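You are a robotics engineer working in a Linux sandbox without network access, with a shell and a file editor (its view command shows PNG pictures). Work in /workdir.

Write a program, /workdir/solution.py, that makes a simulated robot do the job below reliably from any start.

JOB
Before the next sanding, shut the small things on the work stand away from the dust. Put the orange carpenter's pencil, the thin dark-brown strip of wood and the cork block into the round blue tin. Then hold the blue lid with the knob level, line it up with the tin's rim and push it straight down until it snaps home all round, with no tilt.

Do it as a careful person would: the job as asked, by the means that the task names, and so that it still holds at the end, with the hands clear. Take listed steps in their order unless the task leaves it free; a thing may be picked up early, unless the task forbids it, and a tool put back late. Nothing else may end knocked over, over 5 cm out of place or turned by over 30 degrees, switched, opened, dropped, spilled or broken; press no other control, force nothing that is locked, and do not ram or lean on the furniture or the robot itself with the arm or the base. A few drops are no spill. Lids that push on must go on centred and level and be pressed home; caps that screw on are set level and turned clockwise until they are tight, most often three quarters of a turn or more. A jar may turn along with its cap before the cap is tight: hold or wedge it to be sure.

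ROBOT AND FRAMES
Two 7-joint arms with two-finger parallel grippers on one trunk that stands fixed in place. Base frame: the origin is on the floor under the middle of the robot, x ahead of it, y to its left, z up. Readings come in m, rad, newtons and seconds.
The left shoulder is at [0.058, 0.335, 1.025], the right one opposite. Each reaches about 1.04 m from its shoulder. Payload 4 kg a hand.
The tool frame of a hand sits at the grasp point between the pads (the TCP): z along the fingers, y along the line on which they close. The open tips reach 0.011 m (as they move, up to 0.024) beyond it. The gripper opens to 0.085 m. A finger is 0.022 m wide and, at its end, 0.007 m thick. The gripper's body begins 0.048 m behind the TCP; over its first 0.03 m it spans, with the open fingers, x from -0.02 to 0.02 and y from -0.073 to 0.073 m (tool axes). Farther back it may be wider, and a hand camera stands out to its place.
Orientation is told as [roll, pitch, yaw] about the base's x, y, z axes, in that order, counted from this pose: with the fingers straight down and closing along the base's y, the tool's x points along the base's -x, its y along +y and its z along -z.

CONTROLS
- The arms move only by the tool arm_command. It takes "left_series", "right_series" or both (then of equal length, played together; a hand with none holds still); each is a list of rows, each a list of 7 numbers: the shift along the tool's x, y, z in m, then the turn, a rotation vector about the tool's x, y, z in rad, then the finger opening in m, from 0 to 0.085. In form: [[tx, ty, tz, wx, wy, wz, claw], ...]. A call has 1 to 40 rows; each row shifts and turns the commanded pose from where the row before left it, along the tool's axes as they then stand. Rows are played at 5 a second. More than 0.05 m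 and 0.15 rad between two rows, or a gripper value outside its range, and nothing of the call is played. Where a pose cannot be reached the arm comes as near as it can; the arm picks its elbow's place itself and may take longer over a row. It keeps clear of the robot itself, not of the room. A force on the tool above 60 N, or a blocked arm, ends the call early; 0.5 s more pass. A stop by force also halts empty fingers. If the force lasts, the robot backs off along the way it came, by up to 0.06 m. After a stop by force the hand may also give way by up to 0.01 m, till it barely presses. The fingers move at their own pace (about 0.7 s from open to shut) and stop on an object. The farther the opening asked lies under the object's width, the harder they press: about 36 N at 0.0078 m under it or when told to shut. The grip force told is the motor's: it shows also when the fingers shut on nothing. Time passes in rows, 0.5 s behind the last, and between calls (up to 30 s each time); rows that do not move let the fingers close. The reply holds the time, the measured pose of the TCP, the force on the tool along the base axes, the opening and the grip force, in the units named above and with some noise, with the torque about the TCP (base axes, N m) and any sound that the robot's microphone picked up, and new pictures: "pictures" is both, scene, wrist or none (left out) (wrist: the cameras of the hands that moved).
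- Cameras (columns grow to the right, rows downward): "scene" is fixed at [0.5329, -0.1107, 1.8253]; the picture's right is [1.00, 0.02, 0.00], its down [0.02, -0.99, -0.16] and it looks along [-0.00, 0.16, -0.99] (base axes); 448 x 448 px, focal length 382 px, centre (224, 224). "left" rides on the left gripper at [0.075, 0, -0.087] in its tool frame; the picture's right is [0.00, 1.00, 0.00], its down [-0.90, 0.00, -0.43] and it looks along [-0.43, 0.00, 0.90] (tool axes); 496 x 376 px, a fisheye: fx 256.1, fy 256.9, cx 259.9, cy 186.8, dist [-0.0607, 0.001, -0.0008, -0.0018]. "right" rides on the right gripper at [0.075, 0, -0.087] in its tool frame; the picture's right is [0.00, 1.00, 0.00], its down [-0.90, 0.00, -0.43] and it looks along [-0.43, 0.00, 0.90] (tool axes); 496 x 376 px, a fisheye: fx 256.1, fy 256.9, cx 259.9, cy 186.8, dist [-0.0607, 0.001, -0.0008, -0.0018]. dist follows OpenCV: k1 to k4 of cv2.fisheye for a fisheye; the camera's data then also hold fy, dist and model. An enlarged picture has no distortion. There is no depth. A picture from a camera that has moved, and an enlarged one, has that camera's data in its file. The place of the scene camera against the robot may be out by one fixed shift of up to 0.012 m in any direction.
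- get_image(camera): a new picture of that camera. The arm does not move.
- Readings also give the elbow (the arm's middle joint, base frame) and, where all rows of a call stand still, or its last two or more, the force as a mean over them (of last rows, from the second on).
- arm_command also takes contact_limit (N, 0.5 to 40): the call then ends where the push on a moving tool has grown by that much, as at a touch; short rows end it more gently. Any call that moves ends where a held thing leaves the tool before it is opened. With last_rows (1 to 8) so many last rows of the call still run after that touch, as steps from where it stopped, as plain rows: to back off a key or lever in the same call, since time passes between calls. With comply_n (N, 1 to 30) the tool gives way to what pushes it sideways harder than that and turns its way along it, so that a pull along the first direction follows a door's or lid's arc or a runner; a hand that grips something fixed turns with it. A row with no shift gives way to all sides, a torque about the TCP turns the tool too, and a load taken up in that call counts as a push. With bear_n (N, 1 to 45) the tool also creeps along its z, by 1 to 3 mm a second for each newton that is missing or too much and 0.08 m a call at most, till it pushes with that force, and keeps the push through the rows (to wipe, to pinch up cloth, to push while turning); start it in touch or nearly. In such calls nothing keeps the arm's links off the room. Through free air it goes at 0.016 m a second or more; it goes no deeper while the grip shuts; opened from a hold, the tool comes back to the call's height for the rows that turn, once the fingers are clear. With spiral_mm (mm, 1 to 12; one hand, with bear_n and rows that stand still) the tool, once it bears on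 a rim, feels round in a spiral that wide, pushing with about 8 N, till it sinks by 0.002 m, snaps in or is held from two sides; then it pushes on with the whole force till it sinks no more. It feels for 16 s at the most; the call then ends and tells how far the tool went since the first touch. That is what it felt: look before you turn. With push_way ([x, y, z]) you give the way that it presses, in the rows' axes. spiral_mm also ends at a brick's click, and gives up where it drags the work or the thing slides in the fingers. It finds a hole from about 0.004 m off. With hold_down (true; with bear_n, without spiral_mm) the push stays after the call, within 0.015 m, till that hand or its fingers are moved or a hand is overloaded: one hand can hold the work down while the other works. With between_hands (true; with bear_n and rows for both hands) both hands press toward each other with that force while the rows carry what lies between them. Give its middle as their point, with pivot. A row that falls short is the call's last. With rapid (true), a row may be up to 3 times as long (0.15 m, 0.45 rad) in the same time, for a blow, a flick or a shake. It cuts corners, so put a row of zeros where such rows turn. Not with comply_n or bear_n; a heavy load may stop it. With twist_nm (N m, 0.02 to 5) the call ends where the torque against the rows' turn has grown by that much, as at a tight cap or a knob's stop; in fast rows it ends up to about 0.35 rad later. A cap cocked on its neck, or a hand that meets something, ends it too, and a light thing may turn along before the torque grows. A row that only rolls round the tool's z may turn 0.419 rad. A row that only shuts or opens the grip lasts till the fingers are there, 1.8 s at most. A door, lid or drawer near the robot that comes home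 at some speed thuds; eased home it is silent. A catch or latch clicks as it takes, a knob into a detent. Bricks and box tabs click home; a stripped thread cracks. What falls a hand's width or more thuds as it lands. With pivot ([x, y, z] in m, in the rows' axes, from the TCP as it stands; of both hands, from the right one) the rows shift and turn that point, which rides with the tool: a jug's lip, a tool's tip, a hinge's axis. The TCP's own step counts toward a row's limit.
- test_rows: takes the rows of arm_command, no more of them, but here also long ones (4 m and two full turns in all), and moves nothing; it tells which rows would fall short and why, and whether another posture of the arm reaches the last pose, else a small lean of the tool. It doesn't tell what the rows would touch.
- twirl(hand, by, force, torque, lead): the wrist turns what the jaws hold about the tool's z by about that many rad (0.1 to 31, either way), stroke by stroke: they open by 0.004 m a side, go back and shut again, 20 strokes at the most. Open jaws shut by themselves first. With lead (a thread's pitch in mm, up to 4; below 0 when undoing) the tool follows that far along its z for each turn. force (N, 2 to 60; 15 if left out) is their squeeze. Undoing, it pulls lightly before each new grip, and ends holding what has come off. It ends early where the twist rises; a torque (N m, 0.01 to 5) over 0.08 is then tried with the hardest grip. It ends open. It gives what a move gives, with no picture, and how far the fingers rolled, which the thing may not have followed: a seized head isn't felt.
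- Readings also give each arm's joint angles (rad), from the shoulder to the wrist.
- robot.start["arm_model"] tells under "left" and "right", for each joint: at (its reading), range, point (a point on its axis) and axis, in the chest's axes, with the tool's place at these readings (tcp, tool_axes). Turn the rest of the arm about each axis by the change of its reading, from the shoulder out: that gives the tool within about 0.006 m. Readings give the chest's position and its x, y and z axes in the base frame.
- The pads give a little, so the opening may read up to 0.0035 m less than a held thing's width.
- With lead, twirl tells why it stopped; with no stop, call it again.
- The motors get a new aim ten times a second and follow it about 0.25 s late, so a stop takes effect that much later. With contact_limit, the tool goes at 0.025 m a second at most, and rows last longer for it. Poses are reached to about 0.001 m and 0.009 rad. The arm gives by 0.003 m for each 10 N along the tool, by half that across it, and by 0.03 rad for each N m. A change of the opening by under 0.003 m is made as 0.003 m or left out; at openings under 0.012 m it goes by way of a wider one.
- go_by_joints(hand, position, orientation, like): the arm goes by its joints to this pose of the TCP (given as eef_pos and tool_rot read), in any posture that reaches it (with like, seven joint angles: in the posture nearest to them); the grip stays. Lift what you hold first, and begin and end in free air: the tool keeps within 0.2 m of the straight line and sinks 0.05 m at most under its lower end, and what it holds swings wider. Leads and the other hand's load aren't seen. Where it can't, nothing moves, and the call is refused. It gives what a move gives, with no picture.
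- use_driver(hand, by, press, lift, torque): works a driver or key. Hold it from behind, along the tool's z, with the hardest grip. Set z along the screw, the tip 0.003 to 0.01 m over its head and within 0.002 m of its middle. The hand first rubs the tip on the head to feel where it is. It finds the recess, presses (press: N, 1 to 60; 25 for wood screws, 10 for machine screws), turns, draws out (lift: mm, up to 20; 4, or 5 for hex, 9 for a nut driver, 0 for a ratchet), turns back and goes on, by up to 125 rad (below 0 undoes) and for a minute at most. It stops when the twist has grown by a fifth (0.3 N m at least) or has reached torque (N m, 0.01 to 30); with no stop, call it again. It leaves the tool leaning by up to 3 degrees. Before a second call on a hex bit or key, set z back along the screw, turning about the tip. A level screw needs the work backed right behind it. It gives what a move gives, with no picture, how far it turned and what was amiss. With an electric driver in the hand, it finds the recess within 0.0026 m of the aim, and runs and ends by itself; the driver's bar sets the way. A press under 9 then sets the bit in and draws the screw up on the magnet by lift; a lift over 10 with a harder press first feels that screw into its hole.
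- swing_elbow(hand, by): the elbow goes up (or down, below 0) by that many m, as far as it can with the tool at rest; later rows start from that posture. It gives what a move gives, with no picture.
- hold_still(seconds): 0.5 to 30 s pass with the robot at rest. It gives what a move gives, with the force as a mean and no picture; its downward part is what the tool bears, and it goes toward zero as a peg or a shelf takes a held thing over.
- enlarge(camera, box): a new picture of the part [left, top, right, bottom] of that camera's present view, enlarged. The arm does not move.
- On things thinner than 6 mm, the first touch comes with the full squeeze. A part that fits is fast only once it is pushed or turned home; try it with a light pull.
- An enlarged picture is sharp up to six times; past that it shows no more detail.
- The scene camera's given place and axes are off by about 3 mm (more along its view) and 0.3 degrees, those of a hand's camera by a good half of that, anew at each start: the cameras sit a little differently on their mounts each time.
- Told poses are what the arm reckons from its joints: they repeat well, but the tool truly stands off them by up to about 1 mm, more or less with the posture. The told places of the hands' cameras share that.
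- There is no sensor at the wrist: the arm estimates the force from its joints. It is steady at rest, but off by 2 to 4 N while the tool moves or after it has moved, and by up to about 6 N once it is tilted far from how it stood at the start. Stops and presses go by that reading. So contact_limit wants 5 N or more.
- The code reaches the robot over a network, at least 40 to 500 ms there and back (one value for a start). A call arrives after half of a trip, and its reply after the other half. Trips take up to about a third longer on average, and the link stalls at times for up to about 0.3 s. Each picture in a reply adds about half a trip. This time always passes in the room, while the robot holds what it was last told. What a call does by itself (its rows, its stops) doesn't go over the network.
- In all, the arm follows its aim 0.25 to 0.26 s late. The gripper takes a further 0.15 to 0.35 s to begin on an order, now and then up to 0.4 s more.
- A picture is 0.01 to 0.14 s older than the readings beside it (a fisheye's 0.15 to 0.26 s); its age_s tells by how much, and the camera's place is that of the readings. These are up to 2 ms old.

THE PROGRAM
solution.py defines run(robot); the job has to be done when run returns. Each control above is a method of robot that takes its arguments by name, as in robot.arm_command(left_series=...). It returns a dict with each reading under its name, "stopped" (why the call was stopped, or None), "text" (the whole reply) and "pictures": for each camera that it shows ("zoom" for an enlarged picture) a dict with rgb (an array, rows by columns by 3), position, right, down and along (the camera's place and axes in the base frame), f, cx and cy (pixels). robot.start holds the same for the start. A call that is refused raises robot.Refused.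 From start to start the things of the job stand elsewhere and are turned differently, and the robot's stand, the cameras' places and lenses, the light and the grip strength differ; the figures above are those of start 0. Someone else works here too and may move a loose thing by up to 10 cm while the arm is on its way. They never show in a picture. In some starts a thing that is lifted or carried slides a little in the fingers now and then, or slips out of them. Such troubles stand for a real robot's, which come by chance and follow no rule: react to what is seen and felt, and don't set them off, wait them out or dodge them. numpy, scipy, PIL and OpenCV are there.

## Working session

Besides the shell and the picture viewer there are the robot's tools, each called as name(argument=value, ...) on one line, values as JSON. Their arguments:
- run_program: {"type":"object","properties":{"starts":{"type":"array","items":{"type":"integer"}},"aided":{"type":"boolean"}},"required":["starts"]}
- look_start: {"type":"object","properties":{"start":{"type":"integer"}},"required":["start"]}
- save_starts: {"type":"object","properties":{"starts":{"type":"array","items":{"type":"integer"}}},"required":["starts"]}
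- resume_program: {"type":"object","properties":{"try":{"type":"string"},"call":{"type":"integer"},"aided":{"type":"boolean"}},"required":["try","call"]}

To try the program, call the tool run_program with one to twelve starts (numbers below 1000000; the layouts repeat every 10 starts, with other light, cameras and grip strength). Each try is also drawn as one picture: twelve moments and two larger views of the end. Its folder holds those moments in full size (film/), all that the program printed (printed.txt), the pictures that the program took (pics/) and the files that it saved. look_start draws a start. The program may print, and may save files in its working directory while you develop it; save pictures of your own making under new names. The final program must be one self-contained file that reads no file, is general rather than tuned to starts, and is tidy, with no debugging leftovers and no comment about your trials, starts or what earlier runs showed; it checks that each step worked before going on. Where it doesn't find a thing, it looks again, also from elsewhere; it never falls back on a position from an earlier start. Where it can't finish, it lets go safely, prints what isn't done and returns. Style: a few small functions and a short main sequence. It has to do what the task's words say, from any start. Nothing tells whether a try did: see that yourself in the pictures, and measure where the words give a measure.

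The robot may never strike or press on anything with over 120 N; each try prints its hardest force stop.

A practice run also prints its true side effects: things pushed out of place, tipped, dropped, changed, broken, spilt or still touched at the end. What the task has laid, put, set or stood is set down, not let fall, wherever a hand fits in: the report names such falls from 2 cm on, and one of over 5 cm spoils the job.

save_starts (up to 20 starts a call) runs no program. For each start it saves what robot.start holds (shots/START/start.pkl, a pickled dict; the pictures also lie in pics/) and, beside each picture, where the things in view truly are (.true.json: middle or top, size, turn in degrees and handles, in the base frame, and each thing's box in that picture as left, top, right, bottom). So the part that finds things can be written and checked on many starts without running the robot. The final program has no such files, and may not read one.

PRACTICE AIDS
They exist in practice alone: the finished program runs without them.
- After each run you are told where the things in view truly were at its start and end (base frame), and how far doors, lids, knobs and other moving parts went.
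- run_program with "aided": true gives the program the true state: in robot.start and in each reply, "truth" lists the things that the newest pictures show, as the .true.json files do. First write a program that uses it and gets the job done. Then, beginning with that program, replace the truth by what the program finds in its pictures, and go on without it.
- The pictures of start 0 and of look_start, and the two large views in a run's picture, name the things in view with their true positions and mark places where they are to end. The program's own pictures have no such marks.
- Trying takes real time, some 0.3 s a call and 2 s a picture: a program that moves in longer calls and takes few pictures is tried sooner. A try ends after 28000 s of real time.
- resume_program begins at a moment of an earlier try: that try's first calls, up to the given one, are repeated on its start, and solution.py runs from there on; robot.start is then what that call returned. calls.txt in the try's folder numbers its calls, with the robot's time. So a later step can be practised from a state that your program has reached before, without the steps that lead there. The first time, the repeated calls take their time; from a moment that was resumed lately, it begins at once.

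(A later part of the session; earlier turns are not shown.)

run_program(starts=[0], aided=true)

```text
start 0: the program ran to its end; ended at 34 s after 13 calls; force stops 0; side effects: none; picture: runs/002_start0/film.png
truly, at the start (base frame, m): carpenter's pencil middle [0.662, -0.12, 0.759], turned -172.0 degrees; biscuit tin top [0.44, 0.1, 0.778], turned 180.0 degrees; sapele offcut middle [0.675, -0.22, 0.759], turned -176.0 degrees; cork block middle [0.699, 0.272, 0.771], turned -85.0 degrees; biscuit tin middle [0.44, 0.1, 0.816], turned 180.0 degrees; orbital sander switch middle [0.48, -0.37, 0.92], turned to 0.1 degrees (shut 0.0, open 50.0); lid middle [0.45, -0.15, 0.791], turned 180.0 degrees; long MDF board middle [0.45, -0.14, 0.765], turned -79.0 degrees; 120 grit sanding disc middle [0.545, 0.325, 0.757], turned -160.0 degrees; orbital sander middle [0.464, -0.367, 0.841], turned -100.0 degrees
truly, at the end (base frame, m): carpenter's pencil middle [0.662, -0.12, 0.759], turned -172.0 degrees; biscuit tin top [0.44, 0.1, 0.778], turned 180.0 degrees; sapele offcut middle [0.675, -0.22, 0.759], turned -176.0 degrees; cork block middle [0.699, 0.272, 0.771], turned -85.0 degrees; biscuit tin middle [0.44, 0.1, 0.816], turned 180.0 degrees; worn sanding disc middle [0.68, 0.065, 0.757], turned -130.0 degrees; lid middle [0.45, -0.15, 0.791], turned 180.0 degrees; long MDF board middle [0.45, -0.14, 0.765], turned -79.0 degrees; wide MDF board middle [0.905, -0.04, 0.765], turned -84.0 degrees; work light's battery pack middle [0.765, -0.367, 0.799], turned -171.0 degrees; orbital sander middle [0.464, -0.367, 0.841], turned -100.0 degrees; orbital sander switch middle [0.48, -0.37, 0.92], turned to 0.1 degrees (shut 0.0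, open 50.0); cordless work light middle [0.786, -0.499, 0.796], turned -171.0 degrees
truly, parts that move: orbital sander switch turns from 0 (shut) to 50 (open) degrees: 0.1 at the start, 0.1 to 0.1 on the way, 0.1 at the end; cordless work light switch turns from 0 (shut) to 50 (open) degrees: -0 at the start, -0 to -0 on the way, -0 at the end
es', 'left_elbow', 'right_eef_pos', 'right_tool_rot', 'right_wrist_force', 'right_wrist_torque', 'right_finger_gap', 'right_grasp_force', 'right_joint angles', 'right_elbow', "left joints allow a turn about the tool's z of", 'chest position', 'chest axes', 'truth', 'pictures'])
right -> [ 0.35 -0.45  1.15] 0 got [0.3509, -0.4498, 1.1489] [0.005, 0.002, 0.002] None [-0.6, 0.7, 0.0] [1.382, -0.389, 1.276, 1.553, 0.368, 1.698, 3.061] 8.0
2.49 times; it has an f, cx and cy of its own {'position': array([ 0.5329, -0.1107,  1.8253]), 'right': array([0.9998, 0.0205, 0.    ]), 'down': array([ 0.0203, -0.9869, -0.1601]), 'along': array([-0.0033,  0.1601, -0.9871]), 'f': 951.4, 'cx': 209.1, 'cy': 184.2, 'age_s': 0.107, 'rgb': (448, 448, 3)}
right -> [ 0.45 -0.15  0.95] 0 got [0.4499, -0.1505, 0.9488] [-0.009, 0.005, -0.001] None [0.0, -0.3, -0.1] [2.796, -0.641, 1.962, 1.73, 0.632, 1.22, 2.136] 11.7
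right -> [ 0.45 -0.15  0.86] 0 got [0.4502, -0.15, 0.8609] [0.002, -0.004, -0.002] None [-0.8, -0.5, 0.6] [2.866, -0.75, 2.093, 1.868, 0.782, 0.998, 2.021] 13.3
right -> [ 0.35 -0.15  0.87] 0 got [0.3602, -0.1493, 0.8697] [0.005, -0.545, -0.003] None [0.3, -1.8, 0.6] [3.053, -0.712, 1.761, 2.527, 1.58, 1.175, 0.709] 16.5
2.07 times; it has an f, cx and cy of its own {'position': array([ 0.2505, -0.1495,  0.9053]), 'right': array([0.0024, 1.    , 0.004 ]), 'down': array([ 0.5501, -0.0046,  0.8351]), 'along': array([ 8.351e-01,  2.000e-04, -5.501e-01]), 'f': 530.8, 'cx': 247.5, 'cy': 321.0, 'age_s': 0.187, 'rgb': (496, 496, 3)}
right -> [0.44 0.1  1.  ] 0 got [0.3909, -0.0568, 0.9185] [-0.001, -0.344, 0.002] None [-0.9, -0.9, 0.5] [3.061, -0.857, 1.593, 2.053, 1.26, 1.36, 1.199] 19.1
right -> [0.44 0.1  0.92] 0 got [0.3925, -0.0551, 0.9186] [0.011, -0.347, -0.012] None [0.0, -1.8, 0.4] [3.061, -0.857, 1.595, 2.051, 1.267, 1.354, 1.187] 20.5
right -> [ 0.44 -0.05  1.  ] 1.57 got [0.4397, -0.0494, 1.0004] [0.005, -0.499, 1.566] None [-2.6, -0.2, 0.5] [2.883, -1.494, 0.81, 1.789, 1.318, 1.787, 3.056] 24.5
right -> [ 0.66 -0.17  0.92] 0 got [0.661, -0.1691, 0.921] [-0.005, 0.0, 0.002] None [-0.9, -0.2, -0.7] [2.957, -1.281, 1.477, 0.979, 1.382, 1.81, 2.314] 28.5
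right -> [ 0.66 -0.12  0.83] 0 got [0.6597, -0.1201, 0.8294] [0.002, 0.002, 0.002] None [-0.2, -1.2, 0.3] [3.018, -1.417, 1.522, 1.037, 1.461, 1.689, 2.22] 31.0
right -> [ 0.66 -0.12  0.83] 0 got [0.6598, -0.1203, 0.8296] [0.002, 0.0, 0.002] None [-0.1, -1.1, 0.3] [3.018, -1.417, 1.522, 1.037, 1.461, 1.689, 2.22] 33.2
```

```bash
cd /workdir; ls runs/002_start0 runs/002_start0/*/; cat runs/002_start0/printed.txt | head -40; cat runs/002_start0/calls.txt
```

```text
runs/002_start0:
calls.txt
film
film.png
pics
printed.txt
solution.py

runs/002_start0/film/:
00_0s.png
01_8s.png
02_8s.png
03_13s.png
04_19s.png
05_24s.png
06_24s.png
07_28s.png
08_31s.png
09_33s.png
10_33s.png
11_34s.png

runs/002_start0/pics/:
000_left.json
000_left.png
000_right.json
000_right.png
000_scene.json
000_scene.png
002_scene.json
002_scene.png
003_zoom.json
003_zoom.png
004_right.json
004_right.png
005_right.json
005_right.png
007_right.json
007_right.png
008_zoom.json
008_zoom.png
009_right.json
009_right.png
011_right.json
011_right.png
012_right.json
012_right.png
012_scene.json
012_scene.png
013_right.json
013_right.png
013_scene.json
013_scene.png
014_right.json
014_right.png
014_scene.json
014_scene.png
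015_right.json
015_right.png
015_scene.json
015_scene.png
left -> [0.35 0.45 1.15] 0 got [0.35, 0.4496, 1.1495] [-0.002, 0.0, -0.004] None [2.6, 0.4, 0.9] [-1.62, 0.384, -1.737, 1.503, 0.38, 1.696, 3.065] 4.0
clock: 4.0
left_eef_pos: [0.35, 0.4496, 1.1495]
left_tool_rot: [-0.002, 0.0, -0.004]
left_wrist_force: [2.6, 0.4, 0.9]
left_wrist_torque: [-0.02, 0.09, -0.08]
left_finger_gap: 0.0851
left_grasp_force: 0.0
left_joint angles: [-1.62, 0.384, -1.737, 1.503, 0.38, 1.696, 3.065]
left_elbow: [0.0401, 0.4809, 1.4171]
right_eef_pos: [0.3591, -0.1115, 1.1642]
right_tool_rot: [0.0, 0.0, 0.0]
right_wrist_force: [-0.6, -1.4, -0.7]
right_wrist_torque: [0.29, -0.06, -0.03]
right_finger_gap: 0.0851
right_grasp_force: 0.1
right_joint angles: [0.581, 0.14, -0.056, 1.33, 0.007, 1.672, 2.506]
right_elbow: [0.1109, -0.3029, 1.4418]
left joints allow a turn about the tool's z of: [0.524, -6.283]
chest position: [0.0, -0.0, 1.0248]
chest axes: [[1.0, 0.0, 0.0], [0.0, 1.0, 0.0], [0.0, 0.0, 1.0]]
dict_keys(['stopped', 'text', 'clock', 'left_eef_pos', 'left_tool_rot', 'left_wrist_force', 'left_wrist_torque', 'left_finger_gap', 'left_grasp_force', 'left_joint angles', 'left_elbow', 'right_eef_pos', 'right_tool_rot', 'right_wrist_force', 'right_wrist_torque', 'right_finger_gap', 'right_grasp_force', 'right_joint angles', 'right_elbow', "left joints allow a turn about the tool's z of", 'chest position', 'chest axes', 'truth', 'pictures'])
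right -> [ 0.35 -0.45  1.15] 0 got [0.3509, -0.4498, 1.1489] [0.005, 0.002, 0.002] None [-0.6, 0.7, 0.0] [1.382, -0.389, 1.276, 1.553, 0.368, 1.698, 3.061] 8.0
2.49 times; it has an f, cx and cy of its own {'position': array([ 0.5329, -0.1107,  1.8253]), 'right': array([0.9998, 0.0205, 0.    ]), 'down': array([ 0.0203, -0.9869, -0.1601]), 'along': array([-0.0033,  0.1601, -0.9871]), 'f': 951.4, 'cx': 209.1, 'cy': 184.2, 'age_s': 0.107, 'rgb': (448, 448, 3)}
right -> [ 0.45 -0.15  0.95] 0 got [0.4499, -0.1505, 0.9488] [-0.009, 0.005, -0.001] None [0.0, -0.3, -0.1] [2.796, -0.641, 1.962, 1.73, 0.632, 1.22, 2.136] 11.7
right -> [ 0.45 -0.15  0.86] 0 got [0.4502, -0.15, 0.8609] [0.002, -0.004, -0.002] None [-0.8, -0.5, 0.6] [2.866, -0.75, 2.093, 1.868, 0.782, 0.998, 2.021] 13.3
right -> [ 0.35 -0.15  0.87] 0 got [0.3602, -0.1493, 0.8697] [0.005, -0.545, -0.003] None [0.3, -1.8, 0.6] [3.053, -0.712, 1.761, 2.527, 1.58, 1.175, 0.709] 16.5
2.07 times; it has an f, cx and cy of its own {'position': array([ 0.2505, -0.1495,  0.9053]), 'right': array([0.0024, 1.    , 0.004 ]), 'down': array([ 0.5501, -0.0046,  0.8351]), 'along': array([ 8.351e-01,  2.000e-04, -5.501e-01]), 'f': 530.8, 'cx': 247.5, 'cy': 321.0, 'age_s': 0.187, 'rgb': (496, 496, 3)}
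right -> [0.44 0.1  1.  ] 0 got [0.3909, -0.0568, 0.9185] [-0.001, -0.344, 0.002] None [-0.9, -0.9, 0.5] [3.061, -0.857, 1.593, 2.053, 1.26, 1.36, 1.199] 19.1
right -> [0.44 0.1  0.92] 0 got [0.3925, -0.0551, 0.9186] [0.011, -0.347, -0.012] None [0.0, -1.8, 0.4] [3.061, -0.857, 1.595, 2.051, 1.267, 1.354, 1.187] 20.5
right -> [ 0.44 -0.05  1.  ] 1.57 got [0.4397, -0.0494, 1.0004] [0.005, -0.499, 1.566] None [-2.6, -0.2, 0.5] [2.883, -1.494, 0.81, 1.789, 1.318, 1.787, 3.056] 24.5
right -> [ 0.66 -0.17  0.92] 0 got [0.661, -0.1691, 0.921] [-0.005, 0.0, 0.002] None [-0.9, -0.2, -0.7] [2.957, -1.281, 1.477, 0.979, 1.382, 1.81, 2.314] 28.5
right -> [ 0.66 -0.12  0.83] 0 got [0.6597, -0.1201, 0.8294] [0.002, 0.002, 0.002] None [-0.2, -1.2, 0.3] [3.018, -1.417, 1.522, 1.037, 1.461, 1.689, 2.22] 31.0
right -> [ 0.66 -0.12  0.83] 0 got [0.6598, -0.1203, 0.8296] [0.002, 0.0, 0.002] None [-0.1, -1.1, 0.3] [3.018, -1.417, 1.522, 1.037, 1.461, 1.689, 2.22] 33.2
1 4.0 s arm_command
2 8.0 s arm_command
3 8.7 s enlarge
4 11.7 s arm_command
5 13.3 s arm_command
6 16.5 s arm_command
7 17.2 s enlarge
8 19.1 s arm_command
9 20.5 s arm_command
10 24.5 s arm_command
11 28.5 s arm_command
12 31.0 s arm_command
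13 33.2 s arm_command
```

View /workdir/runs/002_start0/film.png

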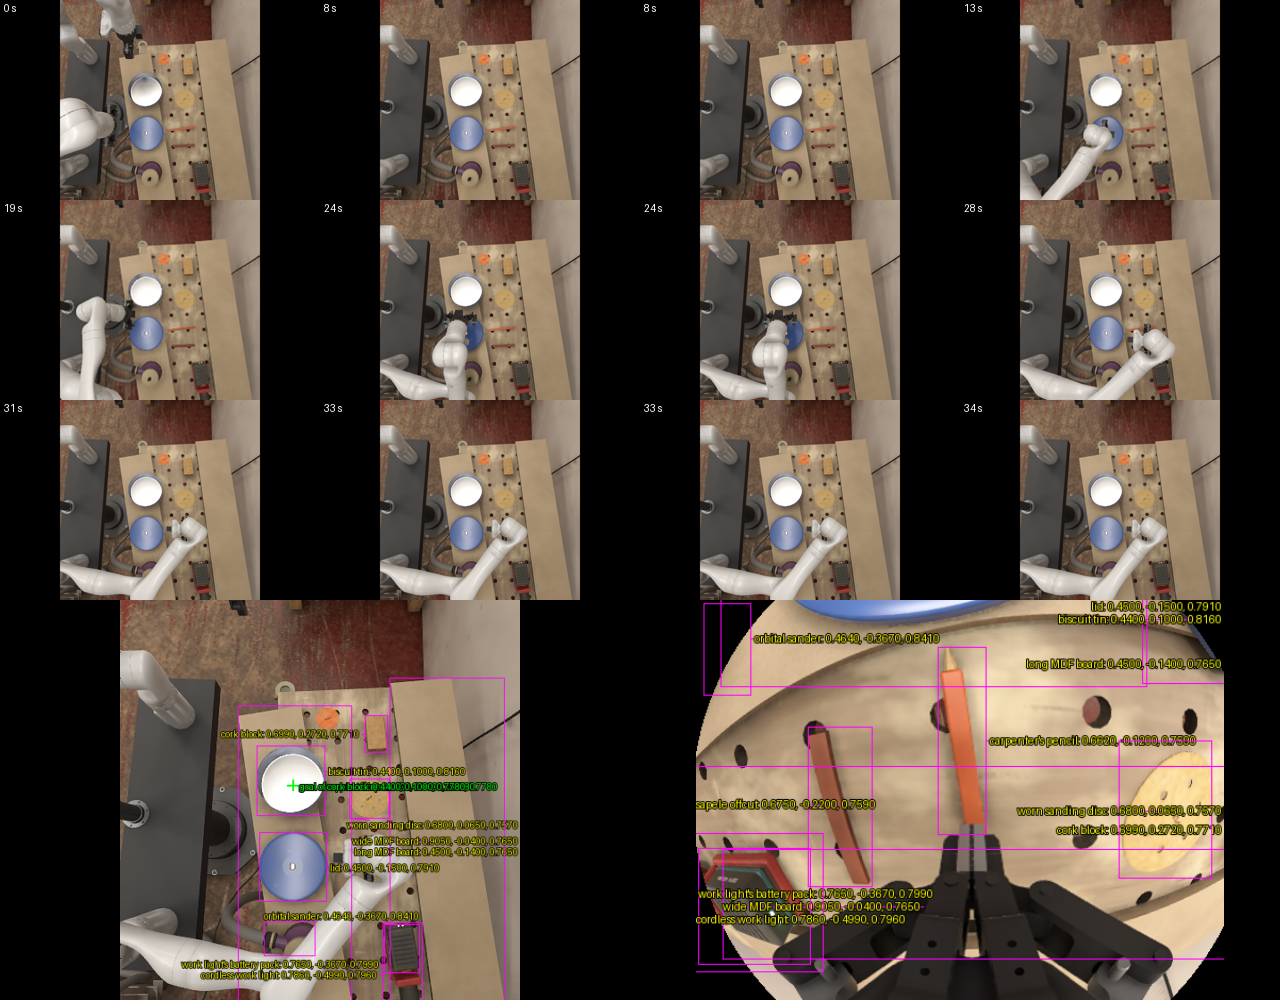

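```bash
cd /workdir; cat > mont.py <<'E'
import sys
from PIL import Image, ImageDraw
def mont(files,out,cols=3,scale=1.0):
    ims=[Image.open(f).convert('RGB') for f in files]
    ims=[i.resize((int(i.width*scale),int(i.height*scale)),Image.LANCZOS) for i in ims]
    w=max(i.width for i in ims);h=max(i.height for i in ims)
    cols=min(cols,len(ims))
    M=Image.new('RGB',(w*cols,h*((len(ims)+cols-1)//cols)))
    for j,i in enumerate(ims):
        ImageDraw.Draw(i).text((3,3),files[j].replace('runs/','').replace('/pics','').replace('.png',''),fill=(0,255,0))
        M.paste(i,(w*(j%cols),h*(j//cols)))
    M.save(out)
if __name__=='__main__':
    mont(sys.argv[4:],sys.argv[1],int(sys.argv[2]),float(sys.argv[3]))
E
cd runs/002_start0/pics; python3 /workdir/mont.py /workdir/pics/a.png 3 1 003_zoom.png 004_right.png 005_right.png 007_right.png 008_zoom.png 012_right.png
```

```text
(no output)
```

View /workdir/pics/a.png

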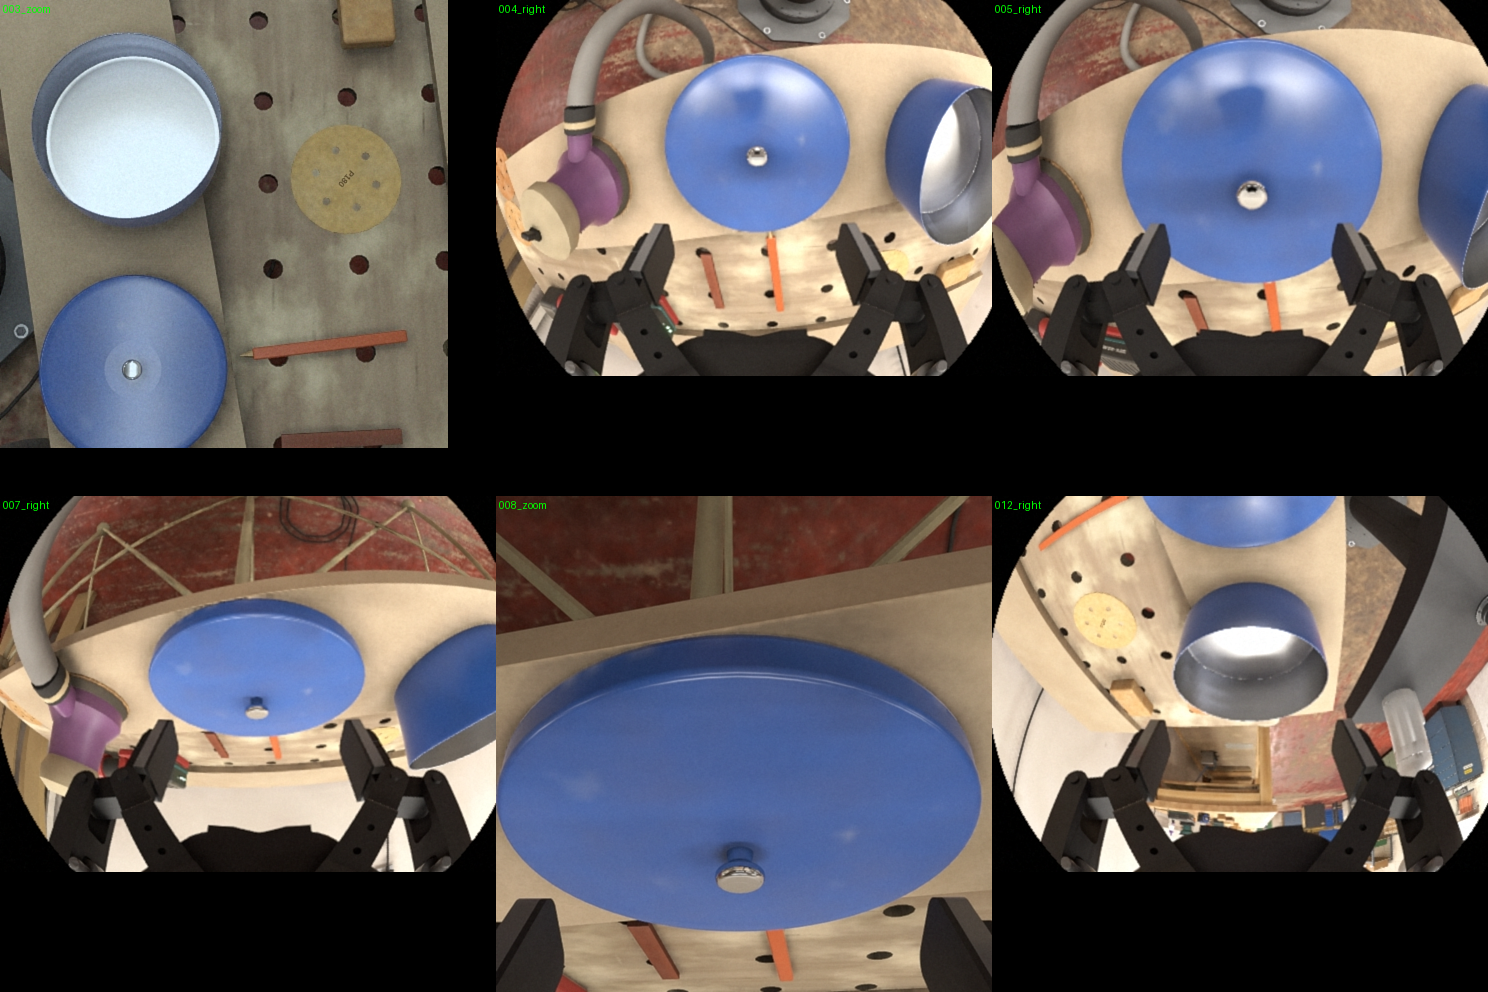

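```bash
cd /workdir; mkdir -p dev; cat > dev/lib0.py <<'E'
import numpy as np, pickle
from scipy.spatial.transform import Rotation as Rot
R0=np.diag([-1.,1,-1])
def ori(yaw,pitch=0): return Rot.from_euler('z',yaw).as_matrix()@Rot.from_euler('y',pitch).as_matrix()@R0
class Arm:
    def __init__(s,robot,side):
        s.r=robot; s.side=side; s.take(robot.start); s.gap=0.085; s.yaw=robot.start[side+'_tool_rot'][2]; s.cp=s.p.copy(); s.cR=s.R.copy()
    def take(s,o):
        s.o=o
        s.p=np.array(o[s.side+'_eef_pos']); s.R=Rot.from_euler('xyz',o[s.side+'_tool_rot']).as_matrix()@R0
    def show(s,tag):
        o=s.o;k=s.side
        extra=[l for l in o['text'].split('\n') if not l.startswith(('left','right','chest','clock'))]
        print(f"{o['clock']:.1f}",k[0],tag,'got',o[k+'_eef_pos'],o[k+'_tool_rot'],'F',o[k+'_wrist_force'],'T',o[k+'_wrist_torque'],'gap',o[k+'_finger_gap'],o[k+'_grasp_force'],'q',np.round(o[k+'_joint angles'],2).tolist(),o['stopped'],extra)
    def go(s,p,yaw=None,gap=None,step=0.045,still=0,track=True,**kw):
        if gap is not None: s.gap=gap
        if yaw is None: yaw=s.yaw
        p0,Rc=(s.cp,s.cR) if track else (s.p,s.R)
        d=np.array(p)-p0
        n=int(max(1,np.ceil(np.linalg.norm(d)/step),np.ceil(abs(yaw-s.yaw)/0.135)))
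        rows=[]
        for i in range(n):
            Rn=ori(s.yaw+(yaw-s.yaw)*(i+1)/n)
            rows.append([*(Rc.T@d/n),*Rot.from_matrix(Rc.T@Rn).as_rotvec(),s.gap]); Rc=Rn
        rows+=[[0]*6+[s.gap]]*still
        o=s.r.arm_command(**{s.side+'_series':rows},**kw); s.take(o); s.yaw=yaw
        s.cp=np.array(p,float); s.cR=Rc
        if o['stopped'] or 'bear_n' in kw: s.cp=s.p.copy(); s.cR=s.R.copy()
        s.show(f'-> {np.round(p,4).tolist()} {yaw:.2f}')
        return o
    def grip(s,gap,**kw):
        s.gap=gap
        o=s.r.arm_command(**{s.side+'_series':[[0]*6+[gap]]},**kw); s.take(o); s.show(f'grip {gap}'); return o
    def hold(s,t=0.5):
        o=s.r.hold_still(seconds=t); s.take(o); s.show('hold'); return o
def truth(o,names=None):
    return {t['name']:t for t in o['truth'] if 'centre' in t}
E
cat > dev/e1.py <<'E'
def run(robot):
    L=Arm(robot,'left');R=Arm(robot,'right')
    T=truth(robot.start)
    lid=np.array(T['lid']['centre']); tin=np.array(T['biscuit tin']['centre'])
    L.go([0.35,0.50,1.1],yaw=1.57)
    R.go([0.40,-0.45,1.1],yaw=-1.57)
    R.go([0.60,-0.03,0.9])
    R.hold()
    for g in (0.085,0.06,0.04,0.02):
        R.go([0.62,-0.05,0.80],gap=g,yaw=-3.14,still=2)
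        R.go([0.62,-0.05,0.755],step=0.002*1.2,contact_limit=6)
        R.hold()
        R.go(R.p+[0,0,0.02])
    R.go([0.62,-0.05,0.93])
    R.go([*tin[:2],0.93],yaw=-1.57,gap=0.05,still=2,pictures='wrist')
    R.go([*tin[:2],0.885],still=2,pictures='wrist')
    R.go([*tin[:2],0.93])
    R.go([*lid[:2],0.93])
    R.go([*lid[:2],0.83],gap=0.04,still=2,pictures='wrist')
    R.go([*lid[:2],0.79],step=0.002,contact_limit=6)
    R.hold()
    R.go(R.p+[0,0,0.003])
    R.grip(0.0,pictures='wrist')
    R.go([*lid[:2],0.93],still=2,pictures='both')
    print(truth(R.o)['lid'])
    R.go([*tin[:2],0.93],still=2,pictures='both')
    print(truth(R.o)['lid'])
    R.go([*tin[:2],0.905],still=2,pictures='both')
    print(truth(R.o)['lid'])
    for z in np.arange(0.902,0.870,-0.002):
        R.go([*tin[:2],z],still=3,pictures='wrist')
        t=truth(R.o); print('    ',t['lid']['centre'],t['lid']['tilt'],t['biscuit tin']['centre'] if 'biscuit tin' in t else None)
        if R.o['right_wrist_force'][2]>48: break
    R.grip(0.05)
    R.go([*tin[:2],0.97],still=2,pictures='both')
    print(truth(R.o)['lid'])
E
cat dev/lib0.py dev/e1.py > solution.py
```

```text
(no output)
```

run_program(starts=[0], aided=true)

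```text
start 0: the program ran to its end; ended at 118 s after 52 calls; force stops 0; side effects: none; picture: runs/003_start0/film.png
truly, at the start (base frame, m): carpenter's pencil middle [0.662, -0.12, 0.759], turned -172.0 degrees; biscuit tin top [0.44, 0.1, 0.778], turned 180.0 degrees; sapele offcut middle [0.675, -0.22, 0.759], turned -176.0 degrees; cork block middle [0.699, 0.272, 0.771], turned -85.0 degrees; biscuit tin middle [0.44, 0.1, 0.816], turned 180.0 degrees; orbital sander switch middle [0.48, -0.37, 0.92], turned to 0.1 degrees (shut 0.0, open 50.0); lid middle [0.45, -0.15, 0.791], turned 180.0 degrees; long MDF board middle [0.45, -0.14, 0.765], turned -79.0 degrees; 120 grit sanding disc middle [0.545, 0.325, 0.757], turned -160.0 degrees; orbital sander middle [0.464, -0.367, 0.841], turned -100.0 degrees
truly, at the end (base frame, m): carpenter's pencil middle [0.662, -0.12, 0.759], turned -172.0 degrees; biscuit tin top [0.44, 0.1, 0.778], turned 180.0 degrees; sapele offcut middle [0.675, -0.22, 0.759], turned -176.0 degrees; cork block middle [0.699, 0.272, 0.771], turned -85.0 degrees; biscuit tin middle [0.44, 0.1, 0.816], turned 180.0 degrees; lid middle [0.45, -0.151, 0.791], turned 180.0 degrees; long MDF board middle [0.45, -0.14, 0.765], turned -79.0 degrees; worn sanding disc middle [0.68, 0.065, 0.757], turned -130.0 degrees; 120 grit sanding disc middle [0.545, 0.325, 0.757], turned -160.0 degrees
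truly, parts that move: orbital sander switch turns from 0 (shut) to 50 (open) degrees: 0.1 at the start, 0 to 0.1 on the way, 0 at the end
[0.44, 0.1, 0.816]
99.3 r -> [0.44, 0.1, 0.884] -1.57 got [0.4408, 0.1002, 0.8844] [0.0, -0.004, -1.571] F [-1.0, -1.4, -0.6] T [0.24, -0.15, 0.06] gap 0.0 26.9 q [0.91, 0.76, 0.12, 1.25, -0.09, 1.13, 0.79] None []
     [0.45, -0.151, 0.791] 0 [0.44, 0.1, 0.816]
101.3 r -> [0.44, 0.1, 0.882] -1.57 got [0.4405, 0.1001, 0.8825] [0.0, -0.004, -1.571] F [-0.8, -1.1, -0.1] T [0.13, -0.02, 0.02] gap 0.0 27.2 q [0.91, 0.77, 0.12, 1.25, -0.09, 1.13, 0.79] None []
     [0.45, -0.151, 0.791] 0 [0.44, 0.1, 0.816]
103.3 r -> [0.44, 0.1, 0.88] -1.57 got [0.4406, 0.1002, 0.8804] [0.0, -0.004, -1.571] F [0.0, -0.6, 1.1] T [0.05, 0.01, 0.05] gap 0.0 26.8 q [0.91, 0.77, 0.12, 1.26, -0.09, 1.12, 0.79] None []
     [0.45, -0.151, 0.791] 0 [0.44, 0.1, 0.816]
105.3 r -> [0.44, 0.1, 0.878] -1.57 got [0.4406, 0.1002, 0.8786] [0.0, -0.004, -1.571] F [0.8, -0.3, 1.3] T [0.12, 0.16, 0.04] gap 0.0 26.6 q [0.91, 0.77, 0.12, 1.26, -0.09, 1.12, 0.79] None []
     [0.45, -0.151, 0.791] 0 [0.44, 0.1, 0.816]
107.4 r -> [0.44, 0.1, 0.876] -1.57 got [0.4405, 0.1002, 0.8765] [0.0, -0.004, -1.571] F [-0.2, 0.2, -0.8] T [0.05, 0.06, 0.05] gap 0.0 26.7 q [0.91, 0.77, 0.12, 1.26, -0.09, 1.12, 0.79] None []
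     [0.45, -0.151, 0.791] 0 [0.44, 0.1, 0.816]
109.5 r -> [0.44, 0.1, 0.874] -1.57 got [0.4404, 0.1001, 0.8745] [0.0, -0.004, -1.571] F [-0.4, -0.2, 0.4] T [0.04, -0.04, 0.03] gap 0.0 27.2 q [0.91, 0.78, 0.12, 1.26, -0.09, 1.11, 0.79] None []
     [0.45, -0.151, 0.791] 0 [0.44, 0.1, 0.816]
111.5 r -> [0.44, 0.1, 0.872] -1.57 got [0.4404, 0.1003, 0.8727] [0.0, -0.004, -1.571] F [-0.5, -0.6, 0.9] T [0.06, -0.1, -0.02] gap 0.0 26.7 q [0.91, 0.78, 0.12, 1.27, -0.09, 1.1, 0.79] None []
     [0.45, -0.151, 0.791] 0 [0.44, 0.1, 0.816]
113.5 r -> [0.44, 0.1, 0.87] -1.57 got [0.4406, 0.1002, 0.8703] [0.0, -0.004, -1.571] F [0.3, -0.6, 0.7] T [0.11, 0.0, 0.01] gap 0.0 27.1 q [0.91, 0.78, 0.12, 1.27, -0.09, 1.1, 0.79] None []
     [0.45, -0.151, 0.791] 0 [0.44, 0.1, 0.816]
115.6 r grip 0.05 got [0.4406, 0.1002, 0.8703] [0.0, -0.004, -1.571] F [0.4, -0.6, 0.7] T [0.11, 0.0, 0.02] gap 0.0502 0.1 q [0.91, 0.78, 0.12, 1.27, -0.09, 1.1, 0.79] None []
117.6 r -> [0.44, 0.1, 0.97] -1.57 got [0.44, 0.1003, 0.97] [0.0, -0.004, -1.571] F [-0.8, 0.4, -0.6] T [-0.05, 0.0, -0.07] gap 0.0502 0.0 q [0.91, 0.69, 0.14, 1.11, -0.09, 1.35, 0.78] None []
{'name': 'lid', 'centre': [0.45, -0.151, 0.791], 'size': [0.202, 0.202, 0.034], 'yaw': 180.0, 'tilt': 0, 'foot_top_z': [0.774, 0.808], 'handles': [[0.45, -0.151, 0.803]]}
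```

```bash
cd /workdir; head -38 runs/003_start0/printed.txt; ls runs/003_start0/pics/*.png | head -20
```

```text
3.2 l -> [0.35, 0.5, 1.1] 1.57 got [0.3495, 0.5008, 1.0994] [0.0, 0.005, 1.572] F [-0.4, 2.2, -0.1] T [-0.27, -0.37, -0.03] gap 0.0851 0.1 q [-0.81, 0.07, -0.3, 1.62, 0.02, 1.46, 2.09] None []
7.3 r -> [0.4, -0.45, 1.1] -1.57 got [0.4, -0.4494, 1.0999] [-0.002, 0.004, -1.569] F [-0.9, -0.3, 0.4] T [0.1, -0.08, 0.1] gap 0.0851 0.1 q [0.03, 0.11, 0.42, 1.57, -0.05, 1.47, 1.97] None []
10.8 r -> [0.6, -0.03, 0.9] -1.57 got [0.5998, -0.0288, 0.8988] [-0.004, 0.002, -1.569] F [-1.2, -0.4, 0.1] T [0.11, -0.13, -0.03] gap 0.0851 0.0 q [0.6, 0.86, 0.22, 1.02, -0.18, 1.28, 1.17] None []
12.3 r hold got [0.6008, -0.0289, 0.8999] [-0.002, 0.004, -1.57] F [-0.8, -0.4, -0.4] T [0.08, -0.14, -0.15] gap 0.0851 0.1 q [0.6, 0.86, 0.22, 1.02, -0.18, 1.28, 1.17] None []
16.1 r -> [0.62, -0.05, 0.8] -3.14 got [0.6204, -0.0494, 0.8006] [0.0, -0.002, -3.141] F [0.4, -0.5, 0.2] T [0.06, 0.05, 0.1] gap 0.0851 0.1 q [0.7, 1.02, 0.54, 1.09, -0.5, 1.15, -0.17] None []
20.5 r -> [0.62, -0.05, 0.755] -3.14 got [0.6201, -0.0493, 0.767] [0.0, -0.003, -3.14] F [-1.5, 0.2, 0.0] T [-0.09, -0.16, 0.08] gap 0.0851 0.6 q [0.69, 1.06, 0.52, 1.11, -0.51, 1.09, -0.16] stopped in row 17 (right hand): the force on the tool changed by as much as was asked; the commanded pose now lies on the row's line, as far along as the tool got ["stopped in row 17 (right hand): the force on the tool changed by as much as was asked; the commanded pose now lies on the row's line, as far along as the tool got"]
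22.0 r hold got [0.6203, -0.0491, 0.767] [0.0, -0.002, -3.14] F [-1.3, 0.3, -0.4] T [-0.06, -0.17, 0.08] gap 0.0851 0.5 q [0.69, 1.06, 0.52, 1.11, -0.51, 1.09, -0.16] None []
23.9 r -> [0.6203, -0.0491, 0.787] -3.14 got [0.6201, -0.05, 0.7867] [0.002, 0.004, -3.142] F [0.3, 0.6, -0.2] T [-0.06, 0.11, 0.0] gap 0.0851 0.0 q [0.69, 1.03, 0.52, 1.11, -0.49, 1.11, -0.17] None []
25.5 r -> [0.62, -0.05, 0.8] -3.14 got [0.6196, -0.0511, 0.7996] [0.002, 0.004, -3.142] F [-0.6, 0.2, -1.2] T [0.04, -0.05, -0.08] gap 0.0604 0.0 q [0.69, 1.01, 0.52, 1.11, -0.48, 1.13, -0.18] None []
29.1 r -> [0.62, -0.05, 0.755] -3.14 got [0.62, -0.0505, 0.775] [0.0, 0.004, -3.142] F [-0.9, -0.5, 0.4] T [0.03, 0.02, 0.06] gap 0.0604 0.0 q [0.69, 1.05, 0.51, 1.12, -0.49, 1.09, -0.17] stopped in row 13 (right hand): the force on the tool changed by as much as was asked; the commanded pose now lies on the row's line, as far along as the tool got ["stopped in row 13 (right hand): the force on the tool changed by as much as was asked; the commanded pose now lies on the row's line, as far along as the tool got"]
30.6 r hold got [0.6201, -0.0503, 0.775] [0.002, 0.004, -3.142] F [-0.7, -0.1, -0.2] T [0.0, 0.01, 0.06] gap 0.0604 0.0 q [0.69, 1.05, 0.51, 1.12, -0.49, 1.09, -0.17] None []
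31.8 r -> [0.6201, -0.0503, 0.795] -3.14 got [0.6198, -0.0509, 0.7943] [0.0, 0.0, -3.14] F [-0.7, -0.9, -1.2] T [0.18, -0.09, -0.06] gap 0.06 0.1 q [0.69, 1.02, 0.51, 1.11, -0.48, 1.12, -0.18] None []
33.4 r -> [0.62, -0.05, 0.8] -3.14 got [0.62, -0.05, 0.8] [-0.002, 0.0, -3.14] F [-1.3, -0.3, -0.5] T [0.1, -0.29, -0.14] gap 0.0403 0.1 q [0.68, 1.01, 0.51, 1.1, -0.48, 1.14, -0.18] None []
36.7 r -> [0.62, -0.05, 0.755] -3.14 got [0.6198, -0.0506, 0.7786] [-0.002, 0.0, -3.14] F [-0.9, -0.1, 1.0] T [-0.05, -0.02, -0.02] gap 0.0403 0.5 q [0.68, 1.04, 0.5, 1.12, -0.48, 1.1, -0.17] stopped in row 12 (right hand): the force on the tool changed by as much as was asked; the commanded pose now lies on the row's line, as far along as the tool got ["stopped in row 12 (right hand): the force on the tool changed by as much as was asked; the commanded pose now lies on the row's line, as far along as the tool got"]
38.2 r hold got [0.62, -0.0505, 0.7786] [-0.002, 0.0, -3.14] F [-0.6, -0.1, 0.4] T [-0.03, -0.02, -0.02] gap 0.0403 0.1 q [0.68, 1.04, 0.5, 1.12, -0.48, 1.09, -0.17] None []
39.4 r -> [0.62, -0.0505, 0.7986] -3.14 got [0.6207, -0.0506, 0.7983] [-0.002, 0.0, -3.14] F [0.1, -0.3, -0.4] T [0.01, 0.05, 0.0] gap 0.0399 0.0 q [0.68, 1.02, 0.5, 1.1, -0.47, 1.13, -0.18] None []
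41.0 r -> [0.62, -0.05, 0.8] -3.14 got [0.6205, -0.0499, 0.7999] [-0.002, 0.0, -3.14] F [-0.6, 0.0, -0.2] T [0.03, -0.06, -0.15] gap 0.0205 0.1 q [0.68, 1.01, 0.5, 1.1, -0.47, 1.13, -0.18] None []
44.2 r -> [0.62, -0.05, 0.755] -3.14 got [0.6201, -0.05, 0.7803] [-0.002, 0.0, -3.14] F [-0.8, -0.9, 1.1] T [0.08, 0.01, 0.07] gap 0.0205 0.9 q [0.68, 1.04, 0.49, 1.11, -0.48, 1.1, -0.18] stopped in row 11 (right hand): the force on the tool changed by as much as was asked; the commanded pose now lies on the row's line, as far along as the tool got ["stopped in row 11 (right hand): the force on the tool changed by as much as was asked; the commanded pose now lies on the row's line, as far along as the tool got"]
45.6 r hold got [0.6203, -0.05, 0.7803] [-0.002, 0.0, -3.14] F [-0.4, -0.6, 0.4] T [0.09, 0.0, 0.08] gap 0.0205 0.1 q [0.68, 1.04, 0.49, 1.11, -0.48, 1.1, -0.18] None []
47.6 r -> [0.6203, -0.05, 0.8003] -3.14 got [0.6204, -0.0495, 0.8002] [0.007, 0.0, -3.14] F [-1.3, -1.2, -0.4] T [0.18, -0.27, 0.04] gap 0.0205 0.2 q [0.68, 1.02, 0.5, 1.09, -0.46, 1.14, -0.2] None []
49.9 r -> [0.62, -0.05, 0.93] -3.14 got [0.6206, -0.0492, 0.9292] [0.007, 0.0, -3.14] F [-0.9, -0.8, 0.5] T [0.14, -0.03, 0.01] gap 0.0205 0.1 q [0.66, 0.89, 0.52, 0.92, -0.39, 1.42, -0.26] None []
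54.4 r -> [0.44, 0.1, 0.93] -1.57 got [0.4398, 0.1004, 0.9295] [-0.002, -0.007, -1.567] F [0.3, -1.5, 0.0] T [0.24, 0.11, -0.17] gap 0.0505 0.1 q [0.94, 0.72, 0.19, 1.18, -0.13, 1.25, 0.82] None []
56.4 r -> [0.44, 0.1, 0.885] -1.57 got [0.4405, 0.1004, 0.8846] [-0.002, -0.007, -1.567] F [-0.2, -0.6, -0.3] T [0.0, -0.02, 0.13] gap 0.0505 0.1 q [0.94, 0.77, 0.18, 1.25, -0.13, 1.14, 0.82] None []
58.0 r -> [0.44, 0.1, 0.93] -1.57 got [0.4403, 0.1001, 0.9301] [-0.001, -0.006, -1.569] F [-0.6, -1.1, 0.3] T [0.18, -0.07, -0.18] gap 0.0505 0.0 q [0.93, 0.72, 0.17, 1.18, -0.12, 1.25, 0.81] None []
61.0 r -> [0.45, -0.15, 0.93] -1.57 got [0.4511, -0.1492, 0.9308] [-0.002, -0.005, -1.567] F [0.6, -1.1, 0.0] T [0.16, 0.06, -0.02] gap 0.0505 0.1 q [0.6, 0.41, 0.23, 1.74, -0.1, 1.01, 1.24] None []
63.0 r -> [0.45, -0.15, 0.83] -1.57 got [0.4502, -0.1494, 0.8306] [-0.001, -0.007, -1.569] F [-1.2, -1.0, 0.4] T [0.1, -0.21, -0.03] gap 0.0399 0.1 q [0.56, 0.57, 0.18, 1.87, -0.14, 0.72, 1.27] None []
66.4 r -> [0.45, -0.15, 0.79] -1.57 got [0.4507, -0.149, 0.815] [-0.002, -0.005, -1.569] F [-0.2, -0.2, 0.9] T [0.14, 0.01, 0.14] gap 0.0399 0.0 q [0.55, 0.6, 0.17, 1.88, -0.14, 0.68, 1.27] stopped in row 11 (right hand): the force on the tool changed by as much as was asked; the commanded pose now lies on the row's line, as far along as the tool got ["stopped in row 11 (right hand): the force on the tool changed by as much as was asked; the commanded pose now lies on the row's line, as far along as the tool got"]
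67.8 r hold got [0.4507, -0.149, 0.815] [-0.002, -0.005, -1.569] F [-0.1, -0.1, 0.5] T [0.14, 0.04, 0.13] gap 0.0399 0.1 q [0.55, 0.6, 0.17, 1.88, -0.14, 0.68, 1.27] None []
69.8 r -> [0.4507, -0.149, 0.818] -1.57 got [0.4506, -0.1502, 0.8178] [-0.002, 0.002, -1.569] F [-0.6, -0.2, -0.8] T [0.09, -0.03, -0.12] gap 0.0403 0.0 q [0.54, 0.59, 0.16, 1.88, -0.15, 0.68, 1.28] None []
71.5 r grip 0.0 got [0.4506, -0.1501, 0.818] [-0.002, 0.004, -1.567] F [-0.7, -0.4, -0.2] T [0.19, -0.12, -0.1] gap 0.0213 36.0 q [0.54, 0.59, 0.16, 1.88, -0.15, 0.68, 1.28] None []
73.6 r -> [0.45, -0.15, 0.93] -1.57 got [0.4493, -0.1517, 0.9297] [-0.002, 0.004, -1.567] F [0.4, -0.8, 0.3] T [0.07, 0.12, 0.02] gap 0.0 27.4 q [0.55, 0.4, 0.17, 1.75, -0.09, 0.99, 1.23] stopped in row 5 (right hand): the held thing left the tool; the commanded pose is now the measured one ['heard: thud', 'stopped in row 5 (right hand): the held thing left the tool; the commanded pose is now the measured one']
{'name': 'lid', 'centre': [0.45, -0.151, 0.791], 'size': [0.202, 0.202, 0.034], 'yaw': 180.0, 'tilt': 0, 'foot_top_z': [0.774, 0.808], 'handles': [[0.45, -0.151, 0.803]]}
76.8 r -> [0.44, 0.1, 0.93] -1.57 got [0.4401, 0.1006, 0.9298] [-0.002, -0.004, -1.571] F [-0.9, -1.7, -0.3] T [0.17, -0.12, -0.05] gap 0.0 27.0 q [0.91, 0.72, 0.13, 1.18, -0.09, 1.25, 0.79] None []
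{'name': 'lid', 'centre': [0.45, -0.151, 0.791], 'size': [0.202, 0.202, 0.034], 'yaw': 180.0, 'tilt': 0, 'foot_top_z': [0.774, 0.808], 'handles': [[0.45, -0.151, 0.803]]}
78.8 r -> [0.44, 0.1, 0.905] -1.57 got [0.4407, 0.0998, 0.9054] [0.0, -0.004, -1.571] F [0.0, -0.9, -0.1] T [0.07, -0.02, -0.08] gap 0.0 26.9 q [0.91, 0.74, 0.13, 1.22, -0.09, 1.18, 0.79] None []
{'name': 'lid', 'centre': [0.45, -0.151, 0.791], 'size': [0.202, 0.202, 0.034], 'yaw': 180.0, 'tilt': 0, 'foot_top_z': [0.774, 0.808], 'handles': [[0.45, -0.151, 0.803]]}
81.1 r -> [0.44, 0.1, 0.902] -1.57 got [0.4406, 0.1, 0.9026] [0.0, -0.004, -1.571] F [-1.0, -0.3, 0.6] T [0.05, -0.11, -0.03] gap 0.0 26.5 q [0.91, 0.74, 0.13, 1.23, -0.09, 1.18, 0.79] None []
     [0.45, -0.151, 0.791] 0 [0.44, 0.1, 0.816]
runs/003_start0/pics/000_left.png
runs/003_start0/pics/000_right.png
runs/003_start0/pics/000_scene.png
runs/003_start0/pics/029_right.png
runs/003_start0/pics/030_right.png
runs/003_start0/pics/034_right.png
runs/003_start0/pics/040_right.png
runs/003_start0/pics/041_right.png
runs/003_start0/pics/041_scene.png
runs/003_start0/pics/042_right.png
runs/003_start0/pics/042_scene.png
runs/003_start0/pics/043_right.png
runs/003_start0/pics/043_scene.png
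runs/003_start0/pics/044_right.png
runs/003_start0/pics/045_right.png
runs/003_start0/pics/046_right.png
runs/003_start0/pics/048_right.png
runs/003_start0/pics/049_right.png
runs/003_start0/pics/050_right.png
runs/003_start0/pics/052_right.png
```

```bash
cd /workdir/runs/003_start0/pics; python3 /workdir/mont.py /workdir/pics/a.png 3 1 029_right.png 030_right.png 034_right.png 040_right.png 041_right.png 041_scene.png
```

```text
(no output)
```

View /workdir/pics/a.png

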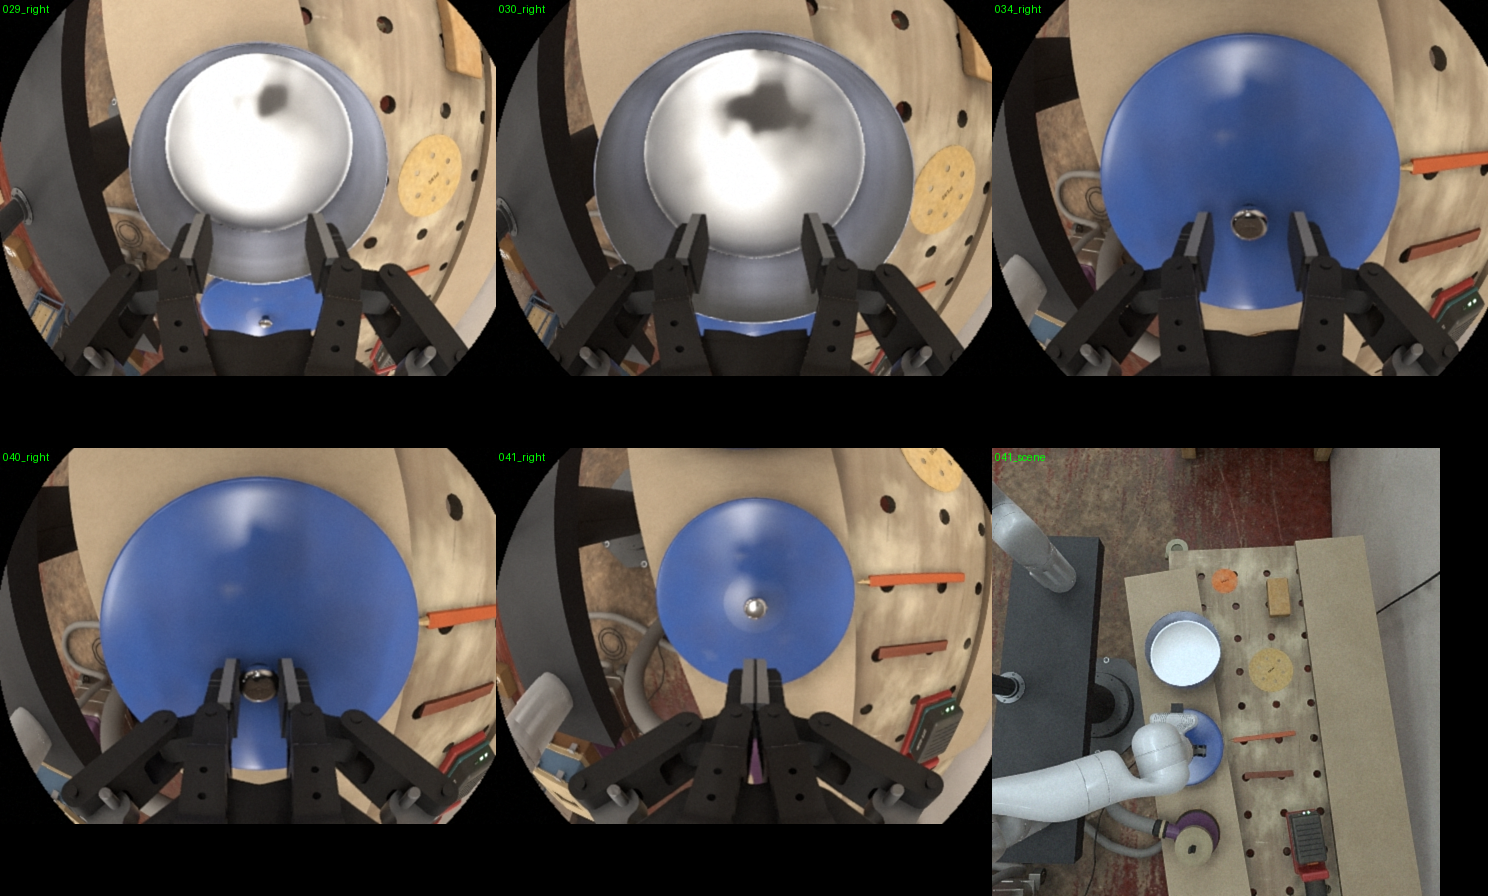

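```bash
cd /workdir; python3 - <<'E'
s=open('dev/lib0.py').read()
s=s.replace("""o['stopped'],extra)""","""[e[:90] for e in extra])""")
s=s.replace("""        if o['stopped'] or 'bear_n' in kw: s.cp=s.p.copy(); s.cR=s.R.copy()
""","""        if o['stopped'] and 'measured one' in o['stopped']: s.cp=s.p.copy(); s.cR=s.R.copy()
        elif o['stopped'] or 'bear_n' in kw:
            u=d/max(np.linalg.norm(d),1e-9); s.cp=p0+u*((s.p-p0)@u)
""")
open('dev/lib0.py','w').write(s)
E
cat > dev/e2.py <<'E'
def run(robot):
    L=Arm(robot,'left');R=Arm(robot,'right')
    T=truth(robot.start)
    lid=np.array(T['lid']['centre']); tin=np.array(T['biscuit tin']['centre'])
    L.go([0.35,0.50,1.1],yaw=1.57)
    R.go([0.40,-0.45,1.1],yaw=-1.57)
    for k in range(3):
        R.go([*lid[:2],0.93],gap=0.04,pictures='wrist'); lid=np.array(truth(R.o)['lid']['centre']); print(lid)
        R.go([*lid[:2],0.83],gap=0.04,still=2,pictures='wrist'); lid=np.array(truth(R.o)['lid']['centre']); print(lid)
        R.go([*lid[:2],0.79],step=0.002,contact_limit=6)
        R.go(R.cp+[0,0,0.002])
        R.grip(0.0)
        R.go([*lid[:2],0.93],step=0.02,still=2,pictures='both')
        print(truth(R.o)['lid']); tin=np.array(truth(R.o)['biscuit tin']['centre'])
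        if R.o['right_finger_gap']>0.01: break
    R.go([*tin[:2],0.93],still=2,pictures='both')
    print(truth(R.o)['lid'])
    R.go([*tin[:2],0.905],still=2,pictures='both')
    print(truth(R.o)['lid'])
    for z in np.arange(0.902,0.870,-0.002):
        R.go([*tin[:2],z],still=3,pictures='wrist')
        t=truth(R.o); print('    ',t['lid']['centre'],t['lid']['tilt'],t['lid']['foot_top_z'],t['biscuit tin']['centre'] if 'biscuit tin' in t else None)
        if R.o['right_wrist_force'][2]>48: break
    R.grip(0.05)
    R.go([*tin[:2],0.97],still=2,pictures='both')
    print(truth(R.o)['lid'])
E
cat dev/lib0.py dev/e2.py > solution.py
```

```text
(no output)
```

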